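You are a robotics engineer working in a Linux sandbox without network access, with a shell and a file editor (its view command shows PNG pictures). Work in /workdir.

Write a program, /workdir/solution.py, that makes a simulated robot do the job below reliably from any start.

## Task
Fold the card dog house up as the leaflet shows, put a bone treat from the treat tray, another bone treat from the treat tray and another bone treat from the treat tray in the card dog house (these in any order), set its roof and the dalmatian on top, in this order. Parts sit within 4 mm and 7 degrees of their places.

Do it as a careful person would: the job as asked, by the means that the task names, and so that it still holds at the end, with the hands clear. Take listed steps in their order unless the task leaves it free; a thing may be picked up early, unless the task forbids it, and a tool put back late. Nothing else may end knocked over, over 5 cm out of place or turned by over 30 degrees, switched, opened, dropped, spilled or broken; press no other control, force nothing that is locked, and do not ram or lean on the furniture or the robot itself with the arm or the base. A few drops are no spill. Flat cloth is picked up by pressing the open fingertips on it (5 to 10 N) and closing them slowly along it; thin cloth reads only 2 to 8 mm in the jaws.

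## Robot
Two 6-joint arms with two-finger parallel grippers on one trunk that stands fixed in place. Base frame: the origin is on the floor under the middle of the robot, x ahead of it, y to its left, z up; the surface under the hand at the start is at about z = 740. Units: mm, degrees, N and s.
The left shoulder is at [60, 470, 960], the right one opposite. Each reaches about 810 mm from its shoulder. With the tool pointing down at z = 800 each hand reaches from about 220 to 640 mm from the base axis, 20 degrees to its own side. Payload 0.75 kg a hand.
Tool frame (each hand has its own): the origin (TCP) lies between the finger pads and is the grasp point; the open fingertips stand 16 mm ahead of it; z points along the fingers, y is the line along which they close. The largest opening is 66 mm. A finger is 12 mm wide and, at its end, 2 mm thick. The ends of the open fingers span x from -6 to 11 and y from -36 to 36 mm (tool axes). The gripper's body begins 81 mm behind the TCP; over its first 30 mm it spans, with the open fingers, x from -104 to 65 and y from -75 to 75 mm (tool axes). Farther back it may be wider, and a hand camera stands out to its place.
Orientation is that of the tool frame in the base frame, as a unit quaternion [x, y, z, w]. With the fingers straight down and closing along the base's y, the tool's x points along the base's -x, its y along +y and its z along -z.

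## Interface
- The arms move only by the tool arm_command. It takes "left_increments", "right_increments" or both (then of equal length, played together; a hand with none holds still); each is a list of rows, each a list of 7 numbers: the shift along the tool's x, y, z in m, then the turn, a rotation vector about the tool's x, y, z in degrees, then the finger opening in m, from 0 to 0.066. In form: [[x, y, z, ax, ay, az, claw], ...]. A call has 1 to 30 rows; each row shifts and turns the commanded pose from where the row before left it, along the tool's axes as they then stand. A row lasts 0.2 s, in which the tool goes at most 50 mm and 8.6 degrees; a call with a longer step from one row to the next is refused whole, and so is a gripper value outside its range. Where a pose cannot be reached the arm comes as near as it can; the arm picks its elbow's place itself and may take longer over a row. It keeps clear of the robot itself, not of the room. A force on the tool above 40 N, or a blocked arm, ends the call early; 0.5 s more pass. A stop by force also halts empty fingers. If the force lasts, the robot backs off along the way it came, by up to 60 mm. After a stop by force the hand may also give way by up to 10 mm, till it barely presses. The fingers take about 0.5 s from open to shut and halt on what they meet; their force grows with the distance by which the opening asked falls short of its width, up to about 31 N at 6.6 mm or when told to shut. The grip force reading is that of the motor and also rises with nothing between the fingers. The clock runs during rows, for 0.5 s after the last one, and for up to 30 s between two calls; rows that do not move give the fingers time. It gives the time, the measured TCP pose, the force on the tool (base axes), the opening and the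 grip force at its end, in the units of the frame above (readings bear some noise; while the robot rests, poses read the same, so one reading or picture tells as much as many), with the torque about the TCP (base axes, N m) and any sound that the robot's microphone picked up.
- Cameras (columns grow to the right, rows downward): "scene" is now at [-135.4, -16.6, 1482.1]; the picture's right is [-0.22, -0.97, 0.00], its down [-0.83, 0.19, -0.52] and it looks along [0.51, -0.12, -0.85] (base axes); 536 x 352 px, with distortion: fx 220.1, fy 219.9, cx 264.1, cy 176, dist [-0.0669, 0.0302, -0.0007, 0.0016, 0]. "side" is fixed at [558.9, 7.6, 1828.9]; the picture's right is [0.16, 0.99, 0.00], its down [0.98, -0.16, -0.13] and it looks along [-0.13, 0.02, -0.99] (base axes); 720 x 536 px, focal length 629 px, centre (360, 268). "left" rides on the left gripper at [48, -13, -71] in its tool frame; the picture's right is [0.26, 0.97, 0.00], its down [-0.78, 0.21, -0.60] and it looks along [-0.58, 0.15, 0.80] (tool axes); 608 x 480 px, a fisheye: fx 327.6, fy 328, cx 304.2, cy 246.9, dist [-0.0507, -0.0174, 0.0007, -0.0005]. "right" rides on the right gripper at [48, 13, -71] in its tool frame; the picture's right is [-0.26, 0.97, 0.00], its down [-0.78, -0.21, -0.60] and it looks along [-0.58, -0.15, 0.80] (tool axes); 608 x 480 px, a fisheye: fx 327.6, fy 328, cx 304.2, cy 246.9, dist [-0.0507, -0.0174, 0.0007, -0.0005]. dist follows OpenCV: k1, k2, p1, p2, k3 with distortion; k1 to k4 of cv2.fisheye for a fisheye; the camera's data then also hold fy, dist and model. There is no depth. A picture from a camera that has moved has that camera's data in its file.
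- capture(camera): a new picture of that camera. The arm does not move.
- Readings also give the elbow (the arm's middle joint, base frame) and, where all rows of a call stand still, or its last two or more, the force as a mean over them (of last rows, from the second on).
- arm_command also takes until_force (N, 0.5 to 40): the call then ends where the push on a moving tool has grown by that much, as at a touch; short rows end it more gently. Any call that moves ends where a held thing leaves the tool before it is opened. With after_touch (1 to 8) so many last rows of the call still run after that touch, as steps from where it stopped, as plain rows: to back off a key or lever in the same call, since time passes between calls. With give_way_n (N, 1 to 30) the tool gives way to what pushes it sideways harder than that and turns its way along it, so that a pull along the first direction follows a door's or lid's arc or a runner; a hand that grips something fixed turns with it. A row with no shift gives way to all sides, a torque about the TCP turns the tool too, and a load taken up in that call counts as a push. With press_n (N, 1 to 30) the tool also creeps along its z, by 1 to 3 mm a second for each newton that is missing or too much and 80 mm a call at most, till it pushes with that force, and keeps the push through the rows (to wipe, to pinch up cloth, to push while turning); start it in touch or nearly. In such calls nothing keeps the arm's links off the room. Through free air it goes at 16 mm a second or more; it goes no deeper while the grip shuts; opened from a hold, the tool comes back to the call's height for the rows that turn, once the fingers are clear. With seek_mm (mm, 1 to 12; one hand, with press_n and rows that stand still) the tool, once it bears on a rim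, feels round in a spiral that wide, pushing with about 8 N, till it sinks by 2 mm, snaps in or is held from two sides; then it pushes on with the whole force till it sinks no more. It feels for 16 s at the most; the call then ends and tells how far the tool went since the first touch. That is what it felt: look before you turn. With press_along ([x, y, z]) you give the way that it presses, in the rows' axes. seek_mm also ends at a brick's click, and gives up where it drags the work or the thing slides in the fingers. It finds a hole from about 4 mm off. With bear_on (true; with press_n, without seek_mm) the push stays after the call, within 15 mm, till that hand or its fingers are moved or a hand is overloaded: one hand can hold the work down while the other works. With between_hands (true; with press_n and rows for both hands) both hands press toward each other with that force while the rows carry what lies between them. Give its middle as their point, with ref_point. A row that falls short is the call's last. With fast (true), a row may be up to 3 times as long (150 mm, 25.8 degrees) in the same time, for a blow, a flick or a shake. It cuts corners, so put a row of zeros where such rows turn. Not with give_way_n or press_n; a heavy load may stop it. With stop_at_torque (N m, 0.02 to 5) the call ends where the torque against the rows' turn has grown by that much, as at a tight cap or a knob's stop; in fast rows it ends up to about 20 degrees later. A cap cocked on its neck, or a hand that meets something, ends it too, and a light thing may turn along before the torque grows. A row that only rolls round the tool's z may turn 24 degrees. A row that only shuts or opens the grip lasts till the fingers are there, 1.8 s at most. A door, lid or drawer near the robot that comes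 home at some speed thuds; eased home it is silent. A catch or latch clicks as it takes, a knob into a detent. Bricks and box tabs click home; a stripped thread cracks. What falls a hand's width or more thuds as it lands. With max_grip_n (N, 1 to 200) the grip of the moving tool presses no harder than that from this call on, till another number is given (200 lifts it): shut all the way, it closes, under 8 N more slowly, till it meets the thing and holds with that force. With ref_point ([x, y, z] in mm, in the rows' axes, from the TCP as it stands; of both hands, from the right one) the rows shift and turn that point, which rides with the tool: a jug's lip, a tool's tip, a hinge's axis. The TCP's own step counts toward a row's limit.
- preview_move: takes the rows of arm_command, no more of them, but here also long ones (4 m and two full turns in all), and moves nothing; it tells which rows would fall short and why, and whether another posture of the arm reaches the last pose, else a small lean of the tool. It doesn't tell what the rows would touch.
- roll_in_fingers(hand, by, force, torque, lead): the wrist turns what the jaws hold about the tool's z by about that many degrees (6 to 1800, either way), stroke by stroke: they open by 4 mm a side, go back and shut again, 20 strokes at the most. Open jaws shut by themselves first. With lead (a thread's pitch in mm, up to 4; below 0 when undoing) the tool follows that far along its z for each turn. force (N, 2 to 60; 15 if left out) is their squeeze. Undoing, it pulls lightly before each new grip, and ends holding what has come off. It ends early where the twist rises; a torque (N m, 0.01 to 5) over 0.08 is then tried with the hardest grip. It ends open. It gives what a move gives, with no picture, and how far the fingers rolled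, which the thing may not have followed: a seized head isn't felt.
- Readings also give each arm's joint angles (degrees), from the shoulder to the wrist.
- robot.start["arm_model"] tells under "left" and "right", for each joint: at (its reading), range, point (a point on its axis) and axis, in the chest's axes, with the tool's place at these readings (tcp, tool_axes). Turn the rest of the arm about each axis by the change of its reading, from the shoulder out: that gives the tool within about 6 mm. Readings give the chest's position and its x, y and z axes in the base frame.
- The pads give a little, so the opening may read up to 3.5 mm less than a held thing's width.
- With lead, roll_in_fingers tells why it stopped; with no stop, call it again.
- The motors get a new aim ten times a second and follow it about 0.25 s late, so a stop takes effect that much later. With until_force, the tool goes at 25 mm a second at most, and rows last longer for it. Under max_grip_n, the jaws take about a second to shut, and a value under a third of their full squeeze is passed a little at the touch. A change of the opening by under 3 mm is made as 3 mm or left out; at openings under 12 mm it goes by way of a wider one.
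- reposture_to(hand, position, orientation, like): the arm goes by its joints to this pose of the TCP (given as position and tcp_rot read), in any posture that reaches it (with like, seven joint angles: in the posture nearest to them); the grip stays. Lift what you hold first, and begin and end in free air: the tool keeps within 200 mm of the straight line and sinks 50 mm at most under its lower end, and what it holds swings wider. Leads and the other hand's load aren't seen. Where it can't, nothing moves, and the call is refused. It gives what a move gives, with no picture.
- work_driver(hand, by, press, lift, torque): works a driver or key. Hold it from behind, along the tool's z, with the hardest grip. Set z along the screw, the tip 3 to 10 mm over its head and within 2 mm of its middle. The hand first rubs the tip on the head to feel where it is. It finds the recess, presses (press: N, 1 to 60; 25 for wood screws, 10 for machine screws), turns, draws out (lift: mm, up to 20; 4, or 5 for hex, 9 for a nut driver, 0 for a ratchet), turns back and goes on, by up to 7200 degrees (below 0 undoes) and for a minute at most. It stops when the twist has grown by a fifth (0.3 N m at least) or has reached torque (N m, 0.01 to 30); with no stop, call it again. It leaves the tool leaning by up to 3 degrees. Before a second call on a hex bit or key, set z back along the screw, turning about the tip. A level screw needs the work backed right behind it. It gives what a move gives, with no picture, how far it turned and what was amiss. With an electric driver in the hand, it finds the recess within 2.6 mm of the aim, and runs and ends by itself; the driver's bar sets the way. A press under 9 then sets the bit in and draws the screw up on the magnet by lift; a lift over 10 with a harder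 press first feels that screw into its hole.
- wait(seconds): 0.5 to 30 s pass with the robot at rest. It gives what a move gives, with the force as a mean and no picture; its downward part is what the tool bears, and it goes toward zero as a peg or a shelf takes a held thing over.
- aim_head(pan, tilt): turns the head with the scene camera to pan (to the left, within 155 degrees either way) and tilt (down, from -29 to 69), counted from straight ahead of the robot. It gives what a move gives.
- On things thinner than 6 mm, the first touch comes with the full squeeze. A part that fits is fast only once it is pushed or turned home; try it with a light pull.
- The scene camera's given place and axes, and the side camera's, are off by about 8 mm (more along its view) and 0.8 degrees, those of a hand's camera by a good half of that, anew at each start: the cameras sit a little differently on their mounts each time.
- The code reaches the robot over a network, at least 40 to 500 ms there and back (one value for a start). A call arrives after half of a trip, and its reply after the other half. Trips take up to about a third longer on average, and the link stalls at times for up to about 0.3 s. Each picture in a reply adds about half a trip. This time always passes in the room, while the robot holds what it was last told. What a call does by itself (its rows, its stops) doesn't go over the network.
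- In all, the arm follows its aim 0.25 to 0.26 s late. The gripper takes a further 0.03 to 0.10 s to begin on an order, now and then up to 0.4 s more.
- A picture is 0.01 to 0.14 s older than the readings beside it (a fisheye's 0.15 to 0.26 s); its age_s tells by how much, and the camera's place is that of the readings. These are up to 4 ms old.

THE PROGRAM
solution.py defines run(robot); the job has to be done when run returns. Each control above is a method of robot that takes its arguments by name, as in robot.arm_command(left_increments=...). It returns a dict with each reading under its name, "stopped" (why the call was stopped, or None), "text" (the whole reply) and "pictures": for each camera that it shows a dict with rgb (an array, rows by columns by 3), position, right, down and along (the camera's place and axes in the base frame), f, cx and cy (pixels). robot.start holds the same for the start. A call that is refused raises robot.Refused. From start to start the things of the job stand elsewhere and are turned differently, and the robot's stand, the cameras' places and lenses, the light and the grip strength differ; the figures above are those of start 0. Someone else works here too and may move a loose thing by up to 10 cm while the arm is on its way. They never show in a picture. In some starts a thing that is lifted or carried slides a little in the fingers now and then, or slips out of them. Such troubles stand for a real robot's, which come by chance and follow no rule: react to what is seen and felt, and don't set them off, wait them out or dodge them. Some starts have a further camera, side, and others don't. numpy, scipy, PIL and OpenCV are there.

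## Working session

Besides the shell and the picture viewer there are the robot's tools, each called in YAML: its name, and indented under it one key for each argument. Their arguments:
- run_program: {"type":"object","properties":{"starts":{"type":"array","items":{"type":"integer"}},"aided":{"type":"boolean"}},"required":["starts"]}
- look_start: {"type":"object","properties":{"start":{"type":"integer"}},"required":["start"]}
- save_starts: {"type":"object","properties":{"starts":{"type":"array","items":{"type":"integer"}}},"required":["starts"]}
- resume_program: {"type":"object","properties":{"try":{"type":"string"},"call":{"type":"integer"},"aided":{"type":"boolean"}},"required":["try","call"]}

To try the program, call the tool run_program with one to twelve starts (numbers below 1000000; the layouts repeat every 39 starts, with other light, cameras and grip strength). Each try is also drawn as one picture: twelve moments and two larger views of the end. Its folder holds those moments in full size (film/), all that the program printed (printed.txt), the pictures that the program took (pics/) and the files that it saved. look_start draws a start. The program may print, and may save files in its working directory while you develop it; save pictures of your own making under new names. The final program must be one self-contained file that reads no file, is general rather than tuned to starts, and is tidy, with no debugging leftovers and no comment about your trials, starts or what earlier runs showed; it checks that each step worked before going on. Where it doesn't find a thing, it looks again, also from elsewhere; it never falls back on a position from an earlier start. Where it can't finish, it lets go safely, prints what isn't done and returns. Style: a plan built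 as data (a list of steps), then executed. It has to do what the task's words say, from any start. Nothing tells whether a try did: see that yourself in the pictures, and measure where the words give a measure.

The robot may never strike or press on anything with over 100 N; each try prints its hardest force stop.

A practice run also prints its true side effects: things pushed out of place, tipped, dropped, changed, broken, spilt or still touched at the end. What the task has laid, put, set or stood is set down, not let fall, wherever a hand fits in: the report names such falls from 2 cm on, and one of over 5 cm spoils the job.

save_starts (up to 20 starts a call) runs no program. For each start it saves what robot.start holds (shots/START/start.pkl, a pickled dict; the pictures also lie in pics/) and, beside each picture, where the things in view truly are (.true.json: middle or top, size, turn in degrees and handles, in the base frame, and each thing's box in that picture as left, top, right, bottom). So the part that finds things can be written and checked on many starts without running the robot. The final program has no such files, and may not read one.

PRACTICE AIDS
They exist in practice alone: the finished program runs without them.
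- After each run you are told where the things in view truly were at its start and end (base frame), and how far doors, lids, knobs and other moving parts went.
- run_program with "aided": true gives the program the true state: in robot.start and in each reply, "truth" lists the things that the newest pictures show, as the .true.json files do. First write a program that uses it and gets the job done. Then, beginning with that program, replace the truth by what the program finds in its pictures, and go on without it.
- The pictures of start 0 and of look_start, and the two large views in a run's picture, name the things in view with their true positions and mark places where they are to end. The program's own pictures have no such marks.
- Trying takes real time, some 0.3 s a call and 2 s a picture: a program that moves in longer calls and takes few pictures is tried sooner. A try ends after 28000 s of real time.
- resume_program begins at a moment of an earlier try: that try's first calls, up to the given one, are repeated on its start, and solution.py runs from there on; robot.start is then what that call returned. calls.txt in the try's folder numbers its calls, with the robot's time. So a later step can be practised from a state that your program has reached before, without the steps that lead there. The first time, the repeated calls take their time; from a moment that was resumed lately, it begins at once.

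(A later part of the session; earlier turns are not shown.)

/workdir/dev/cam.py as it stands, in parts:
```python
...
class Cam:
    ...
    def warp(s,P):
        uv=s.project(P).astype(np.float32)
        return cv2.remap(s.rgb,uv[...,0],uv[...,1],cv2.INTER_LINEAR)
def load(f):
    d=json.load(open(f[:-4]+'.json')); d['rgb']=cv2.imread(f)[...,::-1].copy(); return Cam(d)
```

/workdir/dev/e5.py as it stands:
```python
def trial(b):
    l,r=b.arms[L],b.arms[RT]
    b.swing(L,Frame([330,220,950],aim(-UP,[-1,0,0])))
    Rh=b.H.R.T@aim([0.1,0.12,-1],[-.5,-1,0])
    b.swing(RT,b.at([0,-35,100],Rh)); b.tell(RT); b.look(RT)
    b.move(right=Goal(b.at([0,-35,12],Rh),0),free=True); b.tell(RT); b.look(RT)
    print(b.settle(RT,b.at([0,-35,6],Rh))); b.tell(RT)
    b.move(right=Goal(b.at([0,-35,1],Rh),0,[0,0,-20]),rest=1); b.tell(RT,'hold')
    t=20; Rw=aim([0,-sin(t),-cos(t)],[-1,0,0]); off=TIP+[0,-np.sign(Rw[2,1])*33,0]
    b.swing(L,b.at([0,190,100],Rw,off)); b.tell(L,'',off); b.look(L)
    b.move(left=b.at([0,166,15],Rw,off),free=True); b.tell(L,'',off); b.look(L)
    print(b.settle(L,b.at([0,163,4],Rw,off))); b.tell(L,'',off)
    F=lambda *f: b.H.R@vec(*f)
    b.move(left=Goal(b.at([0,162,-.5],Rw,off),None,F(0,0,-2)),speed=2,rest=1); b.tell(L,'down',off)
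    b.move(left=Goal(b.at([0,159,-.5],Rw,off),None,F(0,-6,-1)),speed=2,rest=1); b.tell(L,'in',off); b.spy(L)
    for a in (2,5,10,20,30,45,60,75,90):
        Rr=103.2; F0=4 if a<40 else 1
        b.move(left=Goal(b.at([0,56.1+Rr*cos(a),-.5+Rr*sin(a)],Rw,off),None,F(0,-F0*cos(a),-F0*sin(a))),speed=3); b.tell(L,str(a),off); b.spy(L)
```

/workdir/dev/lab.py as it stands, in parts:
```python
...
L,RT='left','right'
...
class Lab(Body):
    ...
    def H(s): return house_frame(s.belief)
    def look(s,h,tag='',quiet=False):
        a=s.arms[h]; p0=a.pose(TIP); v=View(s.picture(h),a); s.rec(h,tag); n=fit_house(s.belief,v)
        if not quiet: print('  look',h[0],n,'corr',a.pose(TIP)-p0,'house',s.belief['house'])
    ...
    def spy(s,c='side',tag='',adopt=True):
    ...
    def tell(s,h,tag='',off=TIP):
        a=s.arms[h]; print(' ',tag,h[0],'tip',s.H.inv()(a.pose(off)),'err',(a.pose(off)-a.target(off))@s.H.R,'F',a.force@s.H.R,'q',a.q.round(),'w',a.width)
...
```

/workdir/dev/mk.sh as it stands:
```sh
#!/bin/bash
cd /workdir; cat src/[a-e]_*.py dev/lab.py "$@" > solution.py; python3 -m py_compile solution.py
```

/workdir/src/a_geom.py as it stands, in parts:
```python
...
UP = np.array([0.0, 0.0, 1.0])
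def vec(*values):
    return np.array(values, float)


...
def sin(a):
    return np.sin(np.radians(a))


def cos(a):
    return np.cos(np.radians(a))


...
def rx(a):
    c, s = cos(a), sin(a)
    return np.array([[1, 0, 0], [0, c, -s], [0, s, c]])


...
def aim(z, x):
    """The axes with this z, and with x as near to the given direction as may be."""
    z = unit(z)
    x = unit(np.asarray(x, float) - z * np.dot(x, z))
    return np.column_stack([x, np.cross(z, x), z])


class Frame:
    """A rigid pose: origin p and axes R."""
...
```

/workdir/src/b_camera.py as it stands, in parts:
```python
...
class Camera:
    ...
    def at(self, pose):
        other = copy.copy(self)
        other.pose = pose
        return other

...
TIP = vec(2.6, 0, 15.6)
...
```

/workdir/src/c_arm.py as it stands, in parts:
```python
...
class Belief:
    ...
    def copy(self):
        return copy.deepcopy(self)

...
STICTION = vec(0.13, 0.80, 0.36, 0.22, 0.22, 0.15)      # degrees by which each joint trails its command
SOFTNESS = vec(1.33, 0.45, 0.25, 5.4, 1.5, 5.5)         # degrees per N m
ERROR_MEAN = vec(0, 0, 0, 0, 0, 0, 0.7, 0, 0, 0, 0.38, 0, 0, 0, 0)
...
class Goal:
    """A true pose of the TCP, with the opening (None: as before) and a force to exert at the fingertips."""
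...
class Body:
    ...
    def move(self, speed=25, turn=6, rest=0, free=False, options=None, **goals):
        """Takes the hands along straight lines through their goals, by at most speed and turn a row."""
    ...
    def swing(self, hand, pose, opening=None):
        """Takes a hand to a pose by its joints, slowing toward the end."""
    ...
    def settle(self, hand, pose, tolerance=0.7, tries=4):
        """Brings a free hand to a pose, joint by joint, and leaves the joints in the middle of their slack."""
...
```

```bash
cd /workdir && sed -i 's/SOFTNESS = vec(1.33, 0.45, 0.25/SOFTNESS = vec(1.33, 0.22, 0.25/' src/c_arm.py && sed -i 's/\[0,0,-20\]/[0,0,-12]/' dev/e5.py && dev/mk.sh dev/e5.py
```

```text
(no output)
```

run_program:
  starts: [30]
  aided: true

```text
start 30: the program ran to its end; ended at 44 s after 39 calls; force stops 0; side effects: kennel is still touched; picture: runs/010_start30/film.png
truly, at the start (base frame, mm): card dog house middle [395.0, -55.0, 741.0], turned 28.0 degrees; bone treat middle [463.0, 232.0, 753.0], turned -134.0 degrees; card dog house inside top [394.0, -51.0, 742.0], turned 28.0 degrees; bone treat middle [421.0, 278.0, 753.0], turned -141.0 degrees; bone treat middle [505.0, 186.0, 753.0], turned -127.0 degrees; red dog house roof middle [457.0, -481.0, 792.0], turned 96.0 degrees; stamped dalmatian middle [295.0, -465.0, 804.0], turned -71.0 degrees; card dog house left front ear middle [351.0, -169.0, 741.0], turned to -0.0 degrees (shut 90.0, open 0.0); card dog house left outer wall middle [310.0, -100.0, 741.0], turned to 0.0 degrees (shut 90.0, open 0.0); card dog house left wall top middle [285.0, -114.0, 741.0], turned to -0.0 degrees (shut 90.0, open 0.0); card dog house left inner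 wall middle [260.0, -127.0, 741.0], turned to -0.0 degrees (shut 90.0, open 0.0); card dog house front gable middle [441.0, -141.0, 741.0], turned to -0.0 degrees (shut 90.0, open 0.0); card dog house left back ear middle [276.0, -27.0, 741.0], turned to 0.0 degrees (shut 90.0, open 0.0); card dog house back gable middle [350.0, 32.0, 741.0], turned to -0.0 degrees (shut 90.0, open 0.0); card dog house right back ear middle [440.0, 60.0, 741.0], turned to 0.0 degrees (shut 90.0, open 0.0); card dog house right front ear middle [515.0, -82.0, 741.0], turned to 0.0 degrees (shut 90.0, open 0.0)
truly, at the end (base frame, mm): card dog house middle [397.0, -57.0, 741.0], turned 28.0 degrees; bone treat middle [463.0, 232.0, 753.0], turned -134.0 degrees; card dog house inside top [395.0, -53.0, 742.0], turned 28.0 degrees; bone treat middle [421.0, 278.0, 753.0], turned -141.0 degrees; bone treat middle [505.0, 186.0, 753.0], turned -127.0 degrees; red dog house roof middle [457.0, -481.0, 792.0], turned 96.0 degrees; stamped dalmatian middle [295.0, -465.0, 804.0], turned -71.0 degrees; card dog house front gable middle [443.0, -143.0, 741.0], turned to 0.0 degrees (shut 90.0, open 0.0); card dog house left front ear middle [353.0, -171.0, 741.0], turned to 0.0 degrees (shut 90.0, open 0.0); card dog house left outer wall middle [311.0, -102.0, 741.0], turned to 0.0 degrees (shut 90.0, open 0.0); card dog house right front ear middle [517.0, -84.0, 741.0], turned to 0.0 degrees (shut 90.0, open 0.0); card dog house right outer wall middle [483.0, -11.0, 741.0], turned to 0.1 degrees (shut 90.0, open 0.0); card dog house left wall top middle [286.0, -116.0, 741.0], turned to -0.0 degrees (shut 90.0, open 0.0); card dog house right wall top middle [507.0, 2.0, 741.0], turned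 to 0.0 degrees (shut 90.0, open 0.0); card dog house back gable middle [351.0, 30.0, 741.0], turned to 0.1 degrees (shut 90.0, open 0.0); card dog house left back ear middle [277.0, -29.0, 741.0], turned to 0.0 degrees (shut 90.0, open 0.0)
truly, parts that move: card dog house left front ear turns from 90 (shut) to 0 (open) degrees: -0 at the start, -0 to -0 on the way, 0 at the end; card dog house left outer wall turns from 90 (shut) to 0 (open) degrees: 0 at the start, 0 to 0 on the way, 0 at the end; card dog house left wall top turns from 90 (shut) to 0 (open) degrees: -0 at the start, -0 to -0 on the way, -0 at the end; card dog house left inner wall turns from 90 (shut) to 0 (open) degrees: -0 at the start, -0 to -0 on the way, -0 at the end; card dog house front gable turns from 90 (shut) to 0 (open) degrees: -0 at the start, -0 to -0 on the way, 0 at the end; card dog house left back ear turns from 90 (shut) to 0 (open) degrees: 0 at the start, 0 to 0 on the way, 0 at the end; card dog house back gable turns from 90 (shut) to 0 (open) degrees: -0 at the start, -0 to 7.6 on the way, 0.1 at the end; card dog house right back ear turns from 90 (shut) to 0 (open) degrees: 0 at the start, 0 to 0 on the way, 0 at the end
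  18.4] err [3.7 1.2 6.4] F [1.2 0.8 2.2] q [ 46.  42.  82.   4.  46. -21.] w 0.0
  look r 80 corr [0.3 0.5 0.6] house [395.1 -55.   28.2]
0.6267712322925403
   r tip [ -0.1 -35.3   5.5] err [-0.1 -0.3 -0.5] F [ 5.9  1.4 -1.4] q [ 46.  43.  83.   4.  45. -21.] w 0.0
  hold r tip [ -2.5 -37.    2.9] err [-2.4 -2.   1.9] F [-2.6 -1.3 24.4] q [ 46.  43.  84.   3.  44. -20.] w 0.0
   l tip [ -0.1 190.5 101.2] err [-0.1  0.5  1.3] F [-0.6 -0.9  1.6] q [ 53.  17. 108.   3.  38.  81.] w 66.1
  look l 85 corr [-0.1  5.6  0.9] house [395.1 -55.1  27.9]
   l tip [ -1.9 163.3  18.3] err [-1.9 -2.7  3.3] F [-1.4  4.7  1.6] q [ 54.  32. 103.   4.  28.  80.] w 66.1
  look l 79 corr [-0.1  0.6  0.8] house [395.1 -55.1  27.9]
1.095025756951871
   l tip [ -0.  164.2   4.3] err [0.  1.2 0.3] F [ 0.1  0.3 -3.5] q [ 54.  35. 102.   4.  28.  80.] w 66.1
  down l tip [ -0.3 162.    1.2] err [-0.3 -0.   1.7] F [-0.2  7.7 10.7] q [ 54.  35. 102.   5.  27.  79.] w 66.1
  in l tip [ -0.3 156.2   1.5] err [-0.3 -2.8  2. ] F [-2.  13.6  8.6] q [ 54.  35. 101.   5.  26.  79.] w 66.1
  #21  |  | ([397.0, -57.0, 741.0], 28.0, 0)
  2 l tip [ -0.9 159.1   2.4] err [-0.9 -0.2 -0.6] F [-0.1  8.3 -2.5] q [ 54.  35. 100.   4.  28.  80.] w 66.1
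  #23  | g+ 1 | ([397.0, -57.0, 741.0], 28.0, 0)
  5 l tip [ -1.  158.8   5.9] err [-1.  -0.1 -2.6] F [ 0.1  5.4 -4.2] q [ 54.  35. 100.   4.  28.  80.] w 66.1
  #25  | g+ 3 | ([397.0, -57.0, 741.0], 28.0, 0)
  10 l tip [ -1.  157.7  14.6] err [-1.  -0.  -2.8] F [-0.2  5.2 -2.8] q [ 54.  34. 100.   4.  29.  80.] w 66.1
  #27  | g+ 8 | ([397.0, -57.0, 741.0], 28.0, 0)
  20 l tip [ -2.3 147.7  36.1] err [-2.3 -5.4  1.3] F [ 1.4  0.6 -4. ] q [55. 32. 99.  3. 31. 82.] w 66.1
  #29  |  | ([397.0, -57.0, 741.0], 28.0, 0)
  30 l tip [ -1.7 141.5  51.8] err [-1.7 -4.   0.7] F [-0.5  0.8 -2.6] q [55. 31. 96.  2. 35. 83.] w 66.1
  #31  |  | ([397.0, -57.0, 741.0], 28.0, 0)
  45 l tip [ -0.8 130.   69.2] err [-0.8  0.9 -3.2] F [-1.   5.5  0.7] q [55. 31. 91.  2. 40. 83.] w 66.1
  #33  |  | ([397.0, -57.0, 741.0], 28.0, 0)
  60 l tip [  0.4 109.3  85.4] err [ 0.4  1.6 -3.5] F [-0.8  6.3  0.3] q [55. 33. 84.  1. 46. 84.] w 66.1
  #35  |  | ([397.0, -57.0, 741.0], 28.0, 0)
  75 l tip [ 0.1 84.9 96.6] err [ 0.1  2.  -2.6] F [-0.3  5.2  0.3] q [55. 37. 75.  1. 52. 85.] w 66.1
  #37  |  | ([397.0, -57.0, 741.0], 28.0, 0)
  90 l tip [  0.8  61.1 100.2] err [ 0.8  4.9 -2.5] F [-0.5 15.4  2.5] q [56. 42. 65.  0. 57. 86.] w 65.0
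  #39  |  | ([397.0, -57.0, 741.0], 28.0, 0)
```

```bash
cd /workdir && cat > dev/e6.py <<'E'
def trial(b):
    l,r=b.arms[L],b.arms[RT]
    b.swing(L,Frame([330,220,950],aim(-UP,[-1,0,0])))
    Rh=b.H.R.T@aim([-0.1,0.3,-1],[-.5,-1,0])
    b.swing(RT,b.at([0,-40,100],Rh)); b.look(RT,quiet=True)
    b.move(right=Goal(b.at([0,-40,14],Rh),0),free=True); b.look(RT,quiet=True)
    b.settle(RT,b.at([0,-40,6],Rh))
    b.move(right=Goal(b.at([0,-40,1],Rh),0,[0,0,-12]),rest=1); b.tell(RT,'hold')
    t=4; Rw=aim([0,-sin(t),-cos(t)],[-1,0,0]); off=TIP+[0,-np.sign(Rw[2,1])*33,0]
    b.swing(L,b.at([0,190,100],Rw,off)); b.look(L,quiet=True)
    b.move(left=b.at([0,166,15],Rw,off),free=True); b.look(L,quiet=True)
    b.settle(L,b.at([0,164,4],Rw,off)); b.tell(L,'',off)
    F=lambda *f: b.H.R@vec(*f)
    b.move(left=Goal(b.at([0,162,-1],Rw,off),None,F(0,0,-2)),speed=2,rest=1); b.tell(L,'down',off)
    b.move(left=Goal(b.at([0,159,-1],Rw,off),None,F(0,-8,-1)),speed=2,rest=1); b.tell(L,'in',off); b.spy(L)
    Rr=103.2
    def g(a,F0=8): 
        R=rx(-min(a,30)*.8)@Rw
        return Goal(b.at([0,56.1+Rr*cos(a),-1+Rr*sin(a)],R,off),None,F(0,-F0*cos(a),-F0*sin(a)))
    for aa in ((4,8,12),(16,20,24),(30,35,40),(45,50,55)):
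        b.move(left=[g(a) for a in aa],speed=3); b.tell(L,str(aa[-1]),off); b.spy(L)
    b.move(left=b.at([0,170,110],Rw,off),speed=5); b.spy(L)
    b.robot.wait(seconds=10); b.spy(L)
E
dev/mk.sh dev/e6.py
```

```text
(no output)
```

run_program:
  starts: [30]
  aided: true

```text
start 30: the program ran to its end; ended at 52 s after 33 calls; force stops 0; side effects: kennel is still touched; picture: runs/011_start30/film.png
truly, at the start (base frame, mm): card dog house middle [395.0, -55.0, 741.0], turned 28.0 degrees; bone treat middle [463.0, 232.0, 753.0], turned -134.0 degrees; card dog house inside top [394.0, -51.0, 742.0], turned 28.0 degrees; bone treat middle [421.0, 278.0, 753.0], turned -141.0 degrees; bone treat middle [505.0, 186.0, 753.0], turned -127.0 degrees; red dog house roof middle [457.0, -481.0, 792.0], turned 96.0 degrees; stamped dalmatian middle [295.0, -465.0, 804.0], turned -71.0 degrees; card dog house left front ear middle [351.0, -169.0, 741.0], turned to -0.0 degrees (shut 90.0, open 0.0); card dog house left outer wall middle [310.0, -100.0, 741.0], turned to 0.0 degrees (shut 90.0, open 0.0); card dog house left wall top middle [285.0, -114.0, 741.0], turned to -0.0 degrees (shut 90.0, open 0.0); card dog house left inner wall middle [260.0, -127.0, 741.0], turned to -0.0 degrees (shut 90.0, open 0.0); card dog house front gable middle [441.0, -141.0, 741.0], turned to -0.0 degrees (shut 90.0, open 0.0); card dog house left back ear middle [276.0, -27.0, 741.0], turned to 0.0 degrees (shut 90.0, open 0.0); card dog house back gable middle [350.0, 32.0, 741.0], turned to -0.0 degrees (shut 90.0, open 0.0); card dog house right back ear middle [440.0, 60.0, 741.0], turned to 0.0 degrees (shut 90.0, open 0.0); card dog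 house right front ear middle [515.0, -82.0, 741.0], turned to 0.0 degrees (shut 90.0, open 0.0)
truly, at the end (base frame, mm): card dog house middle [404.0, -65.0, 741.0], turned 29.0 degrees; bone treat middle [463.0, 232.0, 753.0], turned -134.0 degrees; card dog house inside top [402.0, -61.0, 742.0], turned 29.0 degrees; bone treat middle [421.0, 278.0, 753.0], turned -141.0 degrees; bone treat middle [505.0, 186.0, 753.0], turned -127.0 degrees; red dog house roof middle [457.0, -481.0, 792.0], turned 96.0 degrees; stamped dalmatian middle [295.0, -465.0, 804.0], turned -71.0 degrees; card dog house front gable middle [451.0, -151.0, 741.0], turned to 0.0 degrees (shut 90.0, open 0.0); card dog house right front ear middle [524.0, -91.0, 741.0], turned to 0.0 degrees (shut 90.0, open 0.0); card dog house left front ear middle [361.0, -180.0, 741.0], turned to 0.0 degrees (shut 90.0, open 0.0); card dog house right outer wall middle [489.0, -18.0, 741.0], turned to 0.0 degrees (shut 90.0, open 0.0); card dog house left outer wall middle [319.0, -111.0, 741.0], turned to 0.1 degrees (shut 90.0, open 0.0); card dog house back gable middle [359.0, 18.0, 756.0], turned to 21.4 degrees (shut 90.0, open 0.0); card dog house right wall top middle [514.0, -5.0, 741.0], turned to -0.0 degrees (shut 90.0, open 0.0); card dog house left wall top middle [294.0, -125.0, 741.0], turned to 0.0 degrees (shut 90.0, open 0.0); card dog house right back ear middle [448.0, 49.0, 750.0], turned to 0.0 degrees (shut 90.0, open 0.0)
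truly, parts that move: card dog house left front ear turns from 90 (shut) to 0 (open) degrees: -0 at the start, -0 to -0 on the way, 0 at the end; card dog house left outer wall turns from 90 (shut) to 0 (open) degrees: 0 at the start, 0 to 0.1 on the way, 0.1 at the end; card dog house left wall top turns from 90 (shut) to 0 (open) degrees: -0 at the start, -0 to -0 on the way, 0 at the end; card dog house left inner wall turns from 90 (shut) to 0 (open) degrees: -0 at the start, -0 to -0 on the way, -0 at the end; card dog house front gable turns from 90 (shut) to 0 (open) degrees: -0 at the start, -0 to -0 on the way, 0 at the end; card dog house left back ear turns from 90 (shut) to 0 (open) degrees: 0 at the start, 0 to 0 on the way, 0 at the end; card dog house back gable turns from 90 (shut) to 0 (open) degrees: -0 at the start, -0 to 50.5 on the way, 21.4 at the end; card dog house right back ear turns from 90 (shut) to 0 (open) degrees: 0 at the start, 0 to 0 on the way, 0 at the end
  hold r tip [ -0.5 -41.5   2.8] err [-0.5 -1.5  1.8] F [-6.8  1.  21.3] q [ 39.  45.  82.  24.  48. -40.] w 0.0
   l tip [  0.8 164.1   3.8] err [ 0.8  0.  -0.2] F [ 0.7 -7.  -2.8] q [55. 42. 85. -1. 52. 86.] w 66.1
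  down l tip [  0.9 163.2   0.8] err [0.9 1.1 1.8] F [-1.1 10.2 11.5] q [55. 43. 84. -1. 52. 86.] w 66.1
  in l tip [ -0.1 154.7   1. ] err [-0.1 -4.4  2. ] F [-0.7 17.4  6.5] q [55. 43. 84. -1. 51. 86.] w 66.1
  #21  |  | ([398.0, -58.0, 741.0], 28.0, 0)
  12 l tip [ -1.3 152.1  19.6] err [-1.3 -5.  -0.9] F [ 1.2  0.5 -2. ] q [55. 36. 93.  1. 38. 84.] w 66.1
  #23  | g+ 11 | ([401.0, -62.0, 741.0], 29.0, 0)
  24 l tip [  0.8 148.9  38.1] err [ 0.8 -1.6 -2.8] F [1.  3.7 0. ] q [ 54.  31. 100.   4.  28.  82.] w 66.1
  #25  | g+ 21 | ([403.0, -64.0, 741.0], 29.0, 0)
  40 l tip [  0.7 137.7  61.1] err [ 0.8  2.5 -4.2] F [ 0.7 10.5  2.1] q [ 54.  29. 100.   5.  27.  81.] w 66.1
  #27  | g+ 36 | ([404.0, -65.0, 741.0], 29.0, 0)
  55 l tip [  0.7 119.7  80.2] err [ 0.7  4.3 -3.3] F [ 0.  16.9 11.9] q [55. 30. 94.  4. 32. 83.] w 66.1
  #29  | g+ 50 | ([404.0, -65.0, 741.0], 29.0, 0)
  #31  | g+ 21 | ([404.0, -65.0, 741.0], 29.0, 0)
  #33  | g+ 21 | ([404.0, -65.0, 741.0], 29.0, 0)
```

```bash
cd /workdir && cat dev/top.py dev/truth.py dev/mont.py; python3 - <<'E'
import pickle
n=[s for s in range(39) if 'side' in pickle.load(open(f'shots/{s}/start.pkl','rb'))['pictures']]
print(n)
E
```

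```text
from cam import *
import sys
ims=[]
for s in map(int,sys.argv[1:]):
    c=load(f'shots/{s}/pics/000_scene.png'); c2=load(f'shots/{s}/pics/000_side.png')
    X,Y=np.meshgrid(np.arange(800,0,-2.5),np.arange(700,-700,-2.5),indexing='ij')
    P=np.stack([X,Y,X*0+740],-1)
    for cc in (c,):
        im=cc.warp(P)[...,::-1].copy()
        for x in range(100,800,100): cv2.line(im,(0,int((800-x)/2.5)),(600,int((800-x)/2.5)),(255,255,0),1) if x in(200,400) else None
        cv2.line(im,(280,0),(280,400),(255,255,0),1)
        cv2.putText(im,str(s),(5,25),0,0.8,(0,255,255),2); ims.append(im)
cv2.imwrite('v/a.png',np.vstack([np.hstack(ims[i:i+3]) for i in range(0,len(ims),3)]))
import json,numpy as np
def things(s):
    T={}
    for c in ['side','scene','left','right']:
        for t in json.load(open(f'/workdir/shots/{s}/pics/000_{c}.true.json'))['things']:
            if t['name']=='bone treat': T.setdefault('bones',{})[tuple(t['centre'])]=t
            else: T[t['name']]=t
    return T
import sys,cv2,numpy as np,glob
# usage: mont.py out cols scale files...
out,cols,sc=sys.argv[1],int(sys.argv[2]),float(sys.argv[3])
ims=[]
for f in sys.argv[4:]:
    im=cv2.imread(f); im=cv2.resize(im,None,fx=sc,fy=sc,interpolation=cv2.INTER_AREA if sc<1 else cv2.INTER_CUBIC)
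    cv2.putText(im,f.split('/')[-1][:-4],(5,18),0,0.55,(0,255,255),1); ims.append(im)
H=max(i.shape[0] for i in ims);W=max(i.shape[1] for i in ims)
ims=[cv2.copyMakeBorder(i,0,H-i.shape[0],0,W-i.shape[1],0) for i in ims]
while len(ims)%cols: ims.append(ims[0]*0)
cv2.imwrite(out,np.vstack([np.hstack(ims[i:i+cols]) for i in range(0,len(ims),cols)]))
[0, 1, 2, 3, 4, 5, 6, 7, 8, 9, 10, 11, 12, 13, 14, 15, 16, 17, 18, 19, 20, 21, 22, 23, 24, 25, 26, 27, 28, 29, 30, 31, 32, 33, 34, 35, 36, 37, 38]
```

```bash
cd /workdir && cat > dev/top2.py <<'E'
from cam import *
import sys
ims=[]
k=3.6
for s in map(int,sys.argv[2:]):
    c=load(f'shots/{s}/pics/000_side.png')
    X,Y=np.meshgrid(np.arange(800,120,-k),np.arange(600,-620,-k),indexing='ij')
    P=np.stack([X,Y,X*0+740],-1)
    im=c.warp(P)[...,::-1].copy()
    for x in (200,400,600): cv2.line(im,(0,int((800-x)/k)),(8,int((800-x)/k)),(255,255,0),1)
    cv2.drawMarker(im,(int(600/k),int(400/k)),(255,255,0),0,8)
    cv2.putText(im,str(s),(5,20),0,0.6,(0,255,255),2); ims.append(im)
while len(ims)%4: ims.append(ims[0]*0)
cv2.imwrite(sys.argv[1],np.vstack([np.hstack(ims[i:i+4]) for i in range(0,len(ims),4)]))
E
PYTHONPATH=dev python3 dev/top2.py v/a.png $(seq 0 19); PYTHONPATH=dev python3 dev/top2.py v/b.png $(seq 20 38)
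```

```text
Traceback (most recent call last):
  File "/workdir/dev/top2.py", line 1, in <module>
    from cam import *
  File "/workdir/dev/cam.py", line 1, in <module>
    import numpy as np, cv2, json, pickle
ModuleNotFoundError: No module named 'cv2'
Traceback (most recent call last):
  File "/workdir/dev/top2.py", line 1, in <module>
    from cam import *
  File "/workdir/dev/cam.py", line 1, in <module>
    import numpy as np, cv2, json, pickle
ModuleNotFoundError: No module named 'cv2'
```

View /workdir/v/a.png

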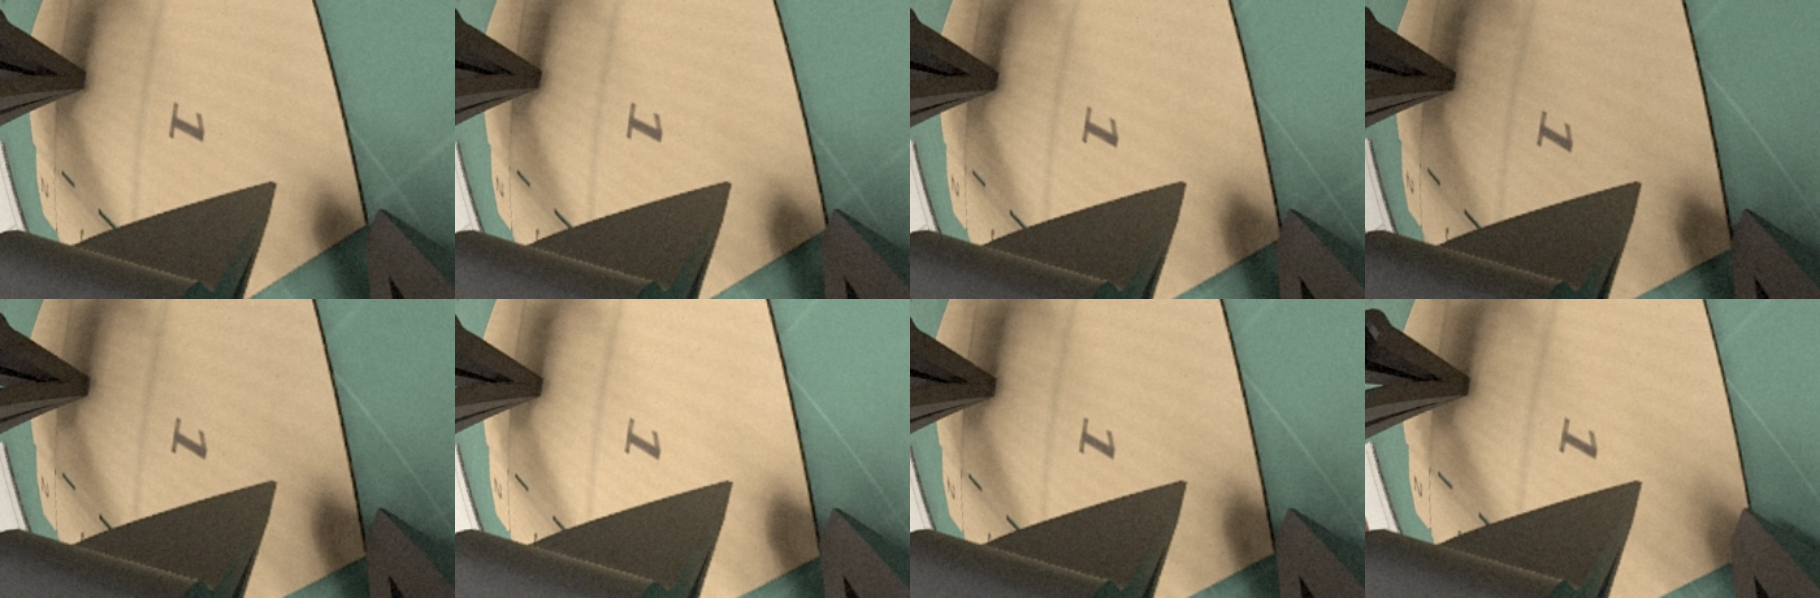

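View /workdir/v/b.png

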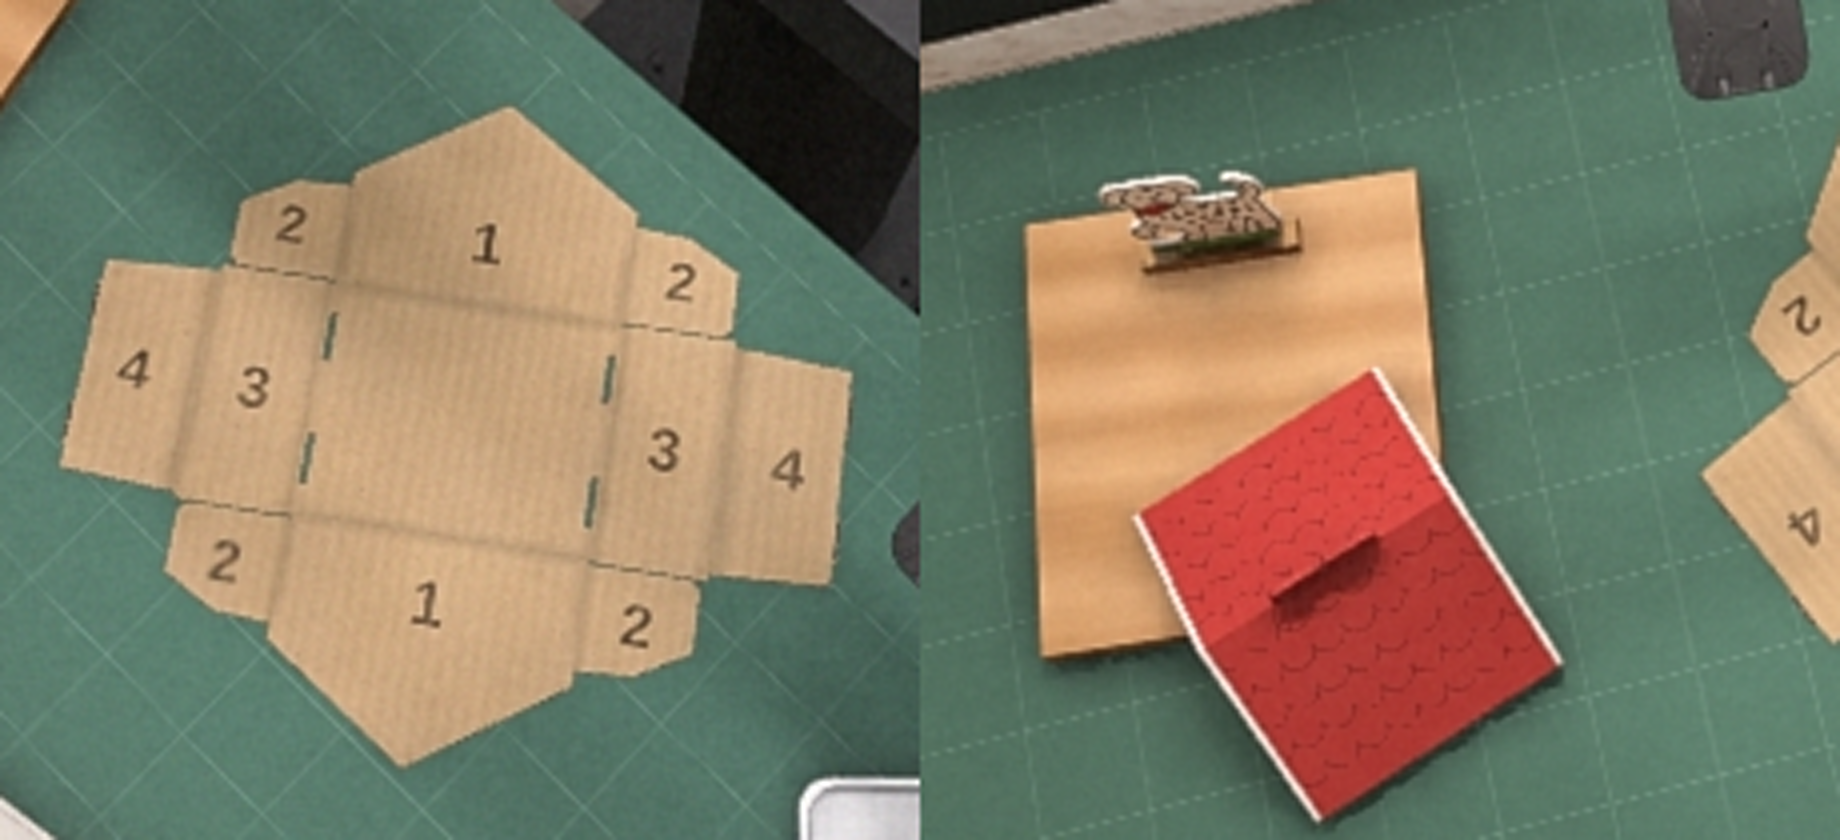

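```bash
cd /workdir && python3 dev/top2.py v/a.png $(seq 0 19); python3 dev/top2.py v/b.png $(seq 20 38)
```

```text
(no output)
```

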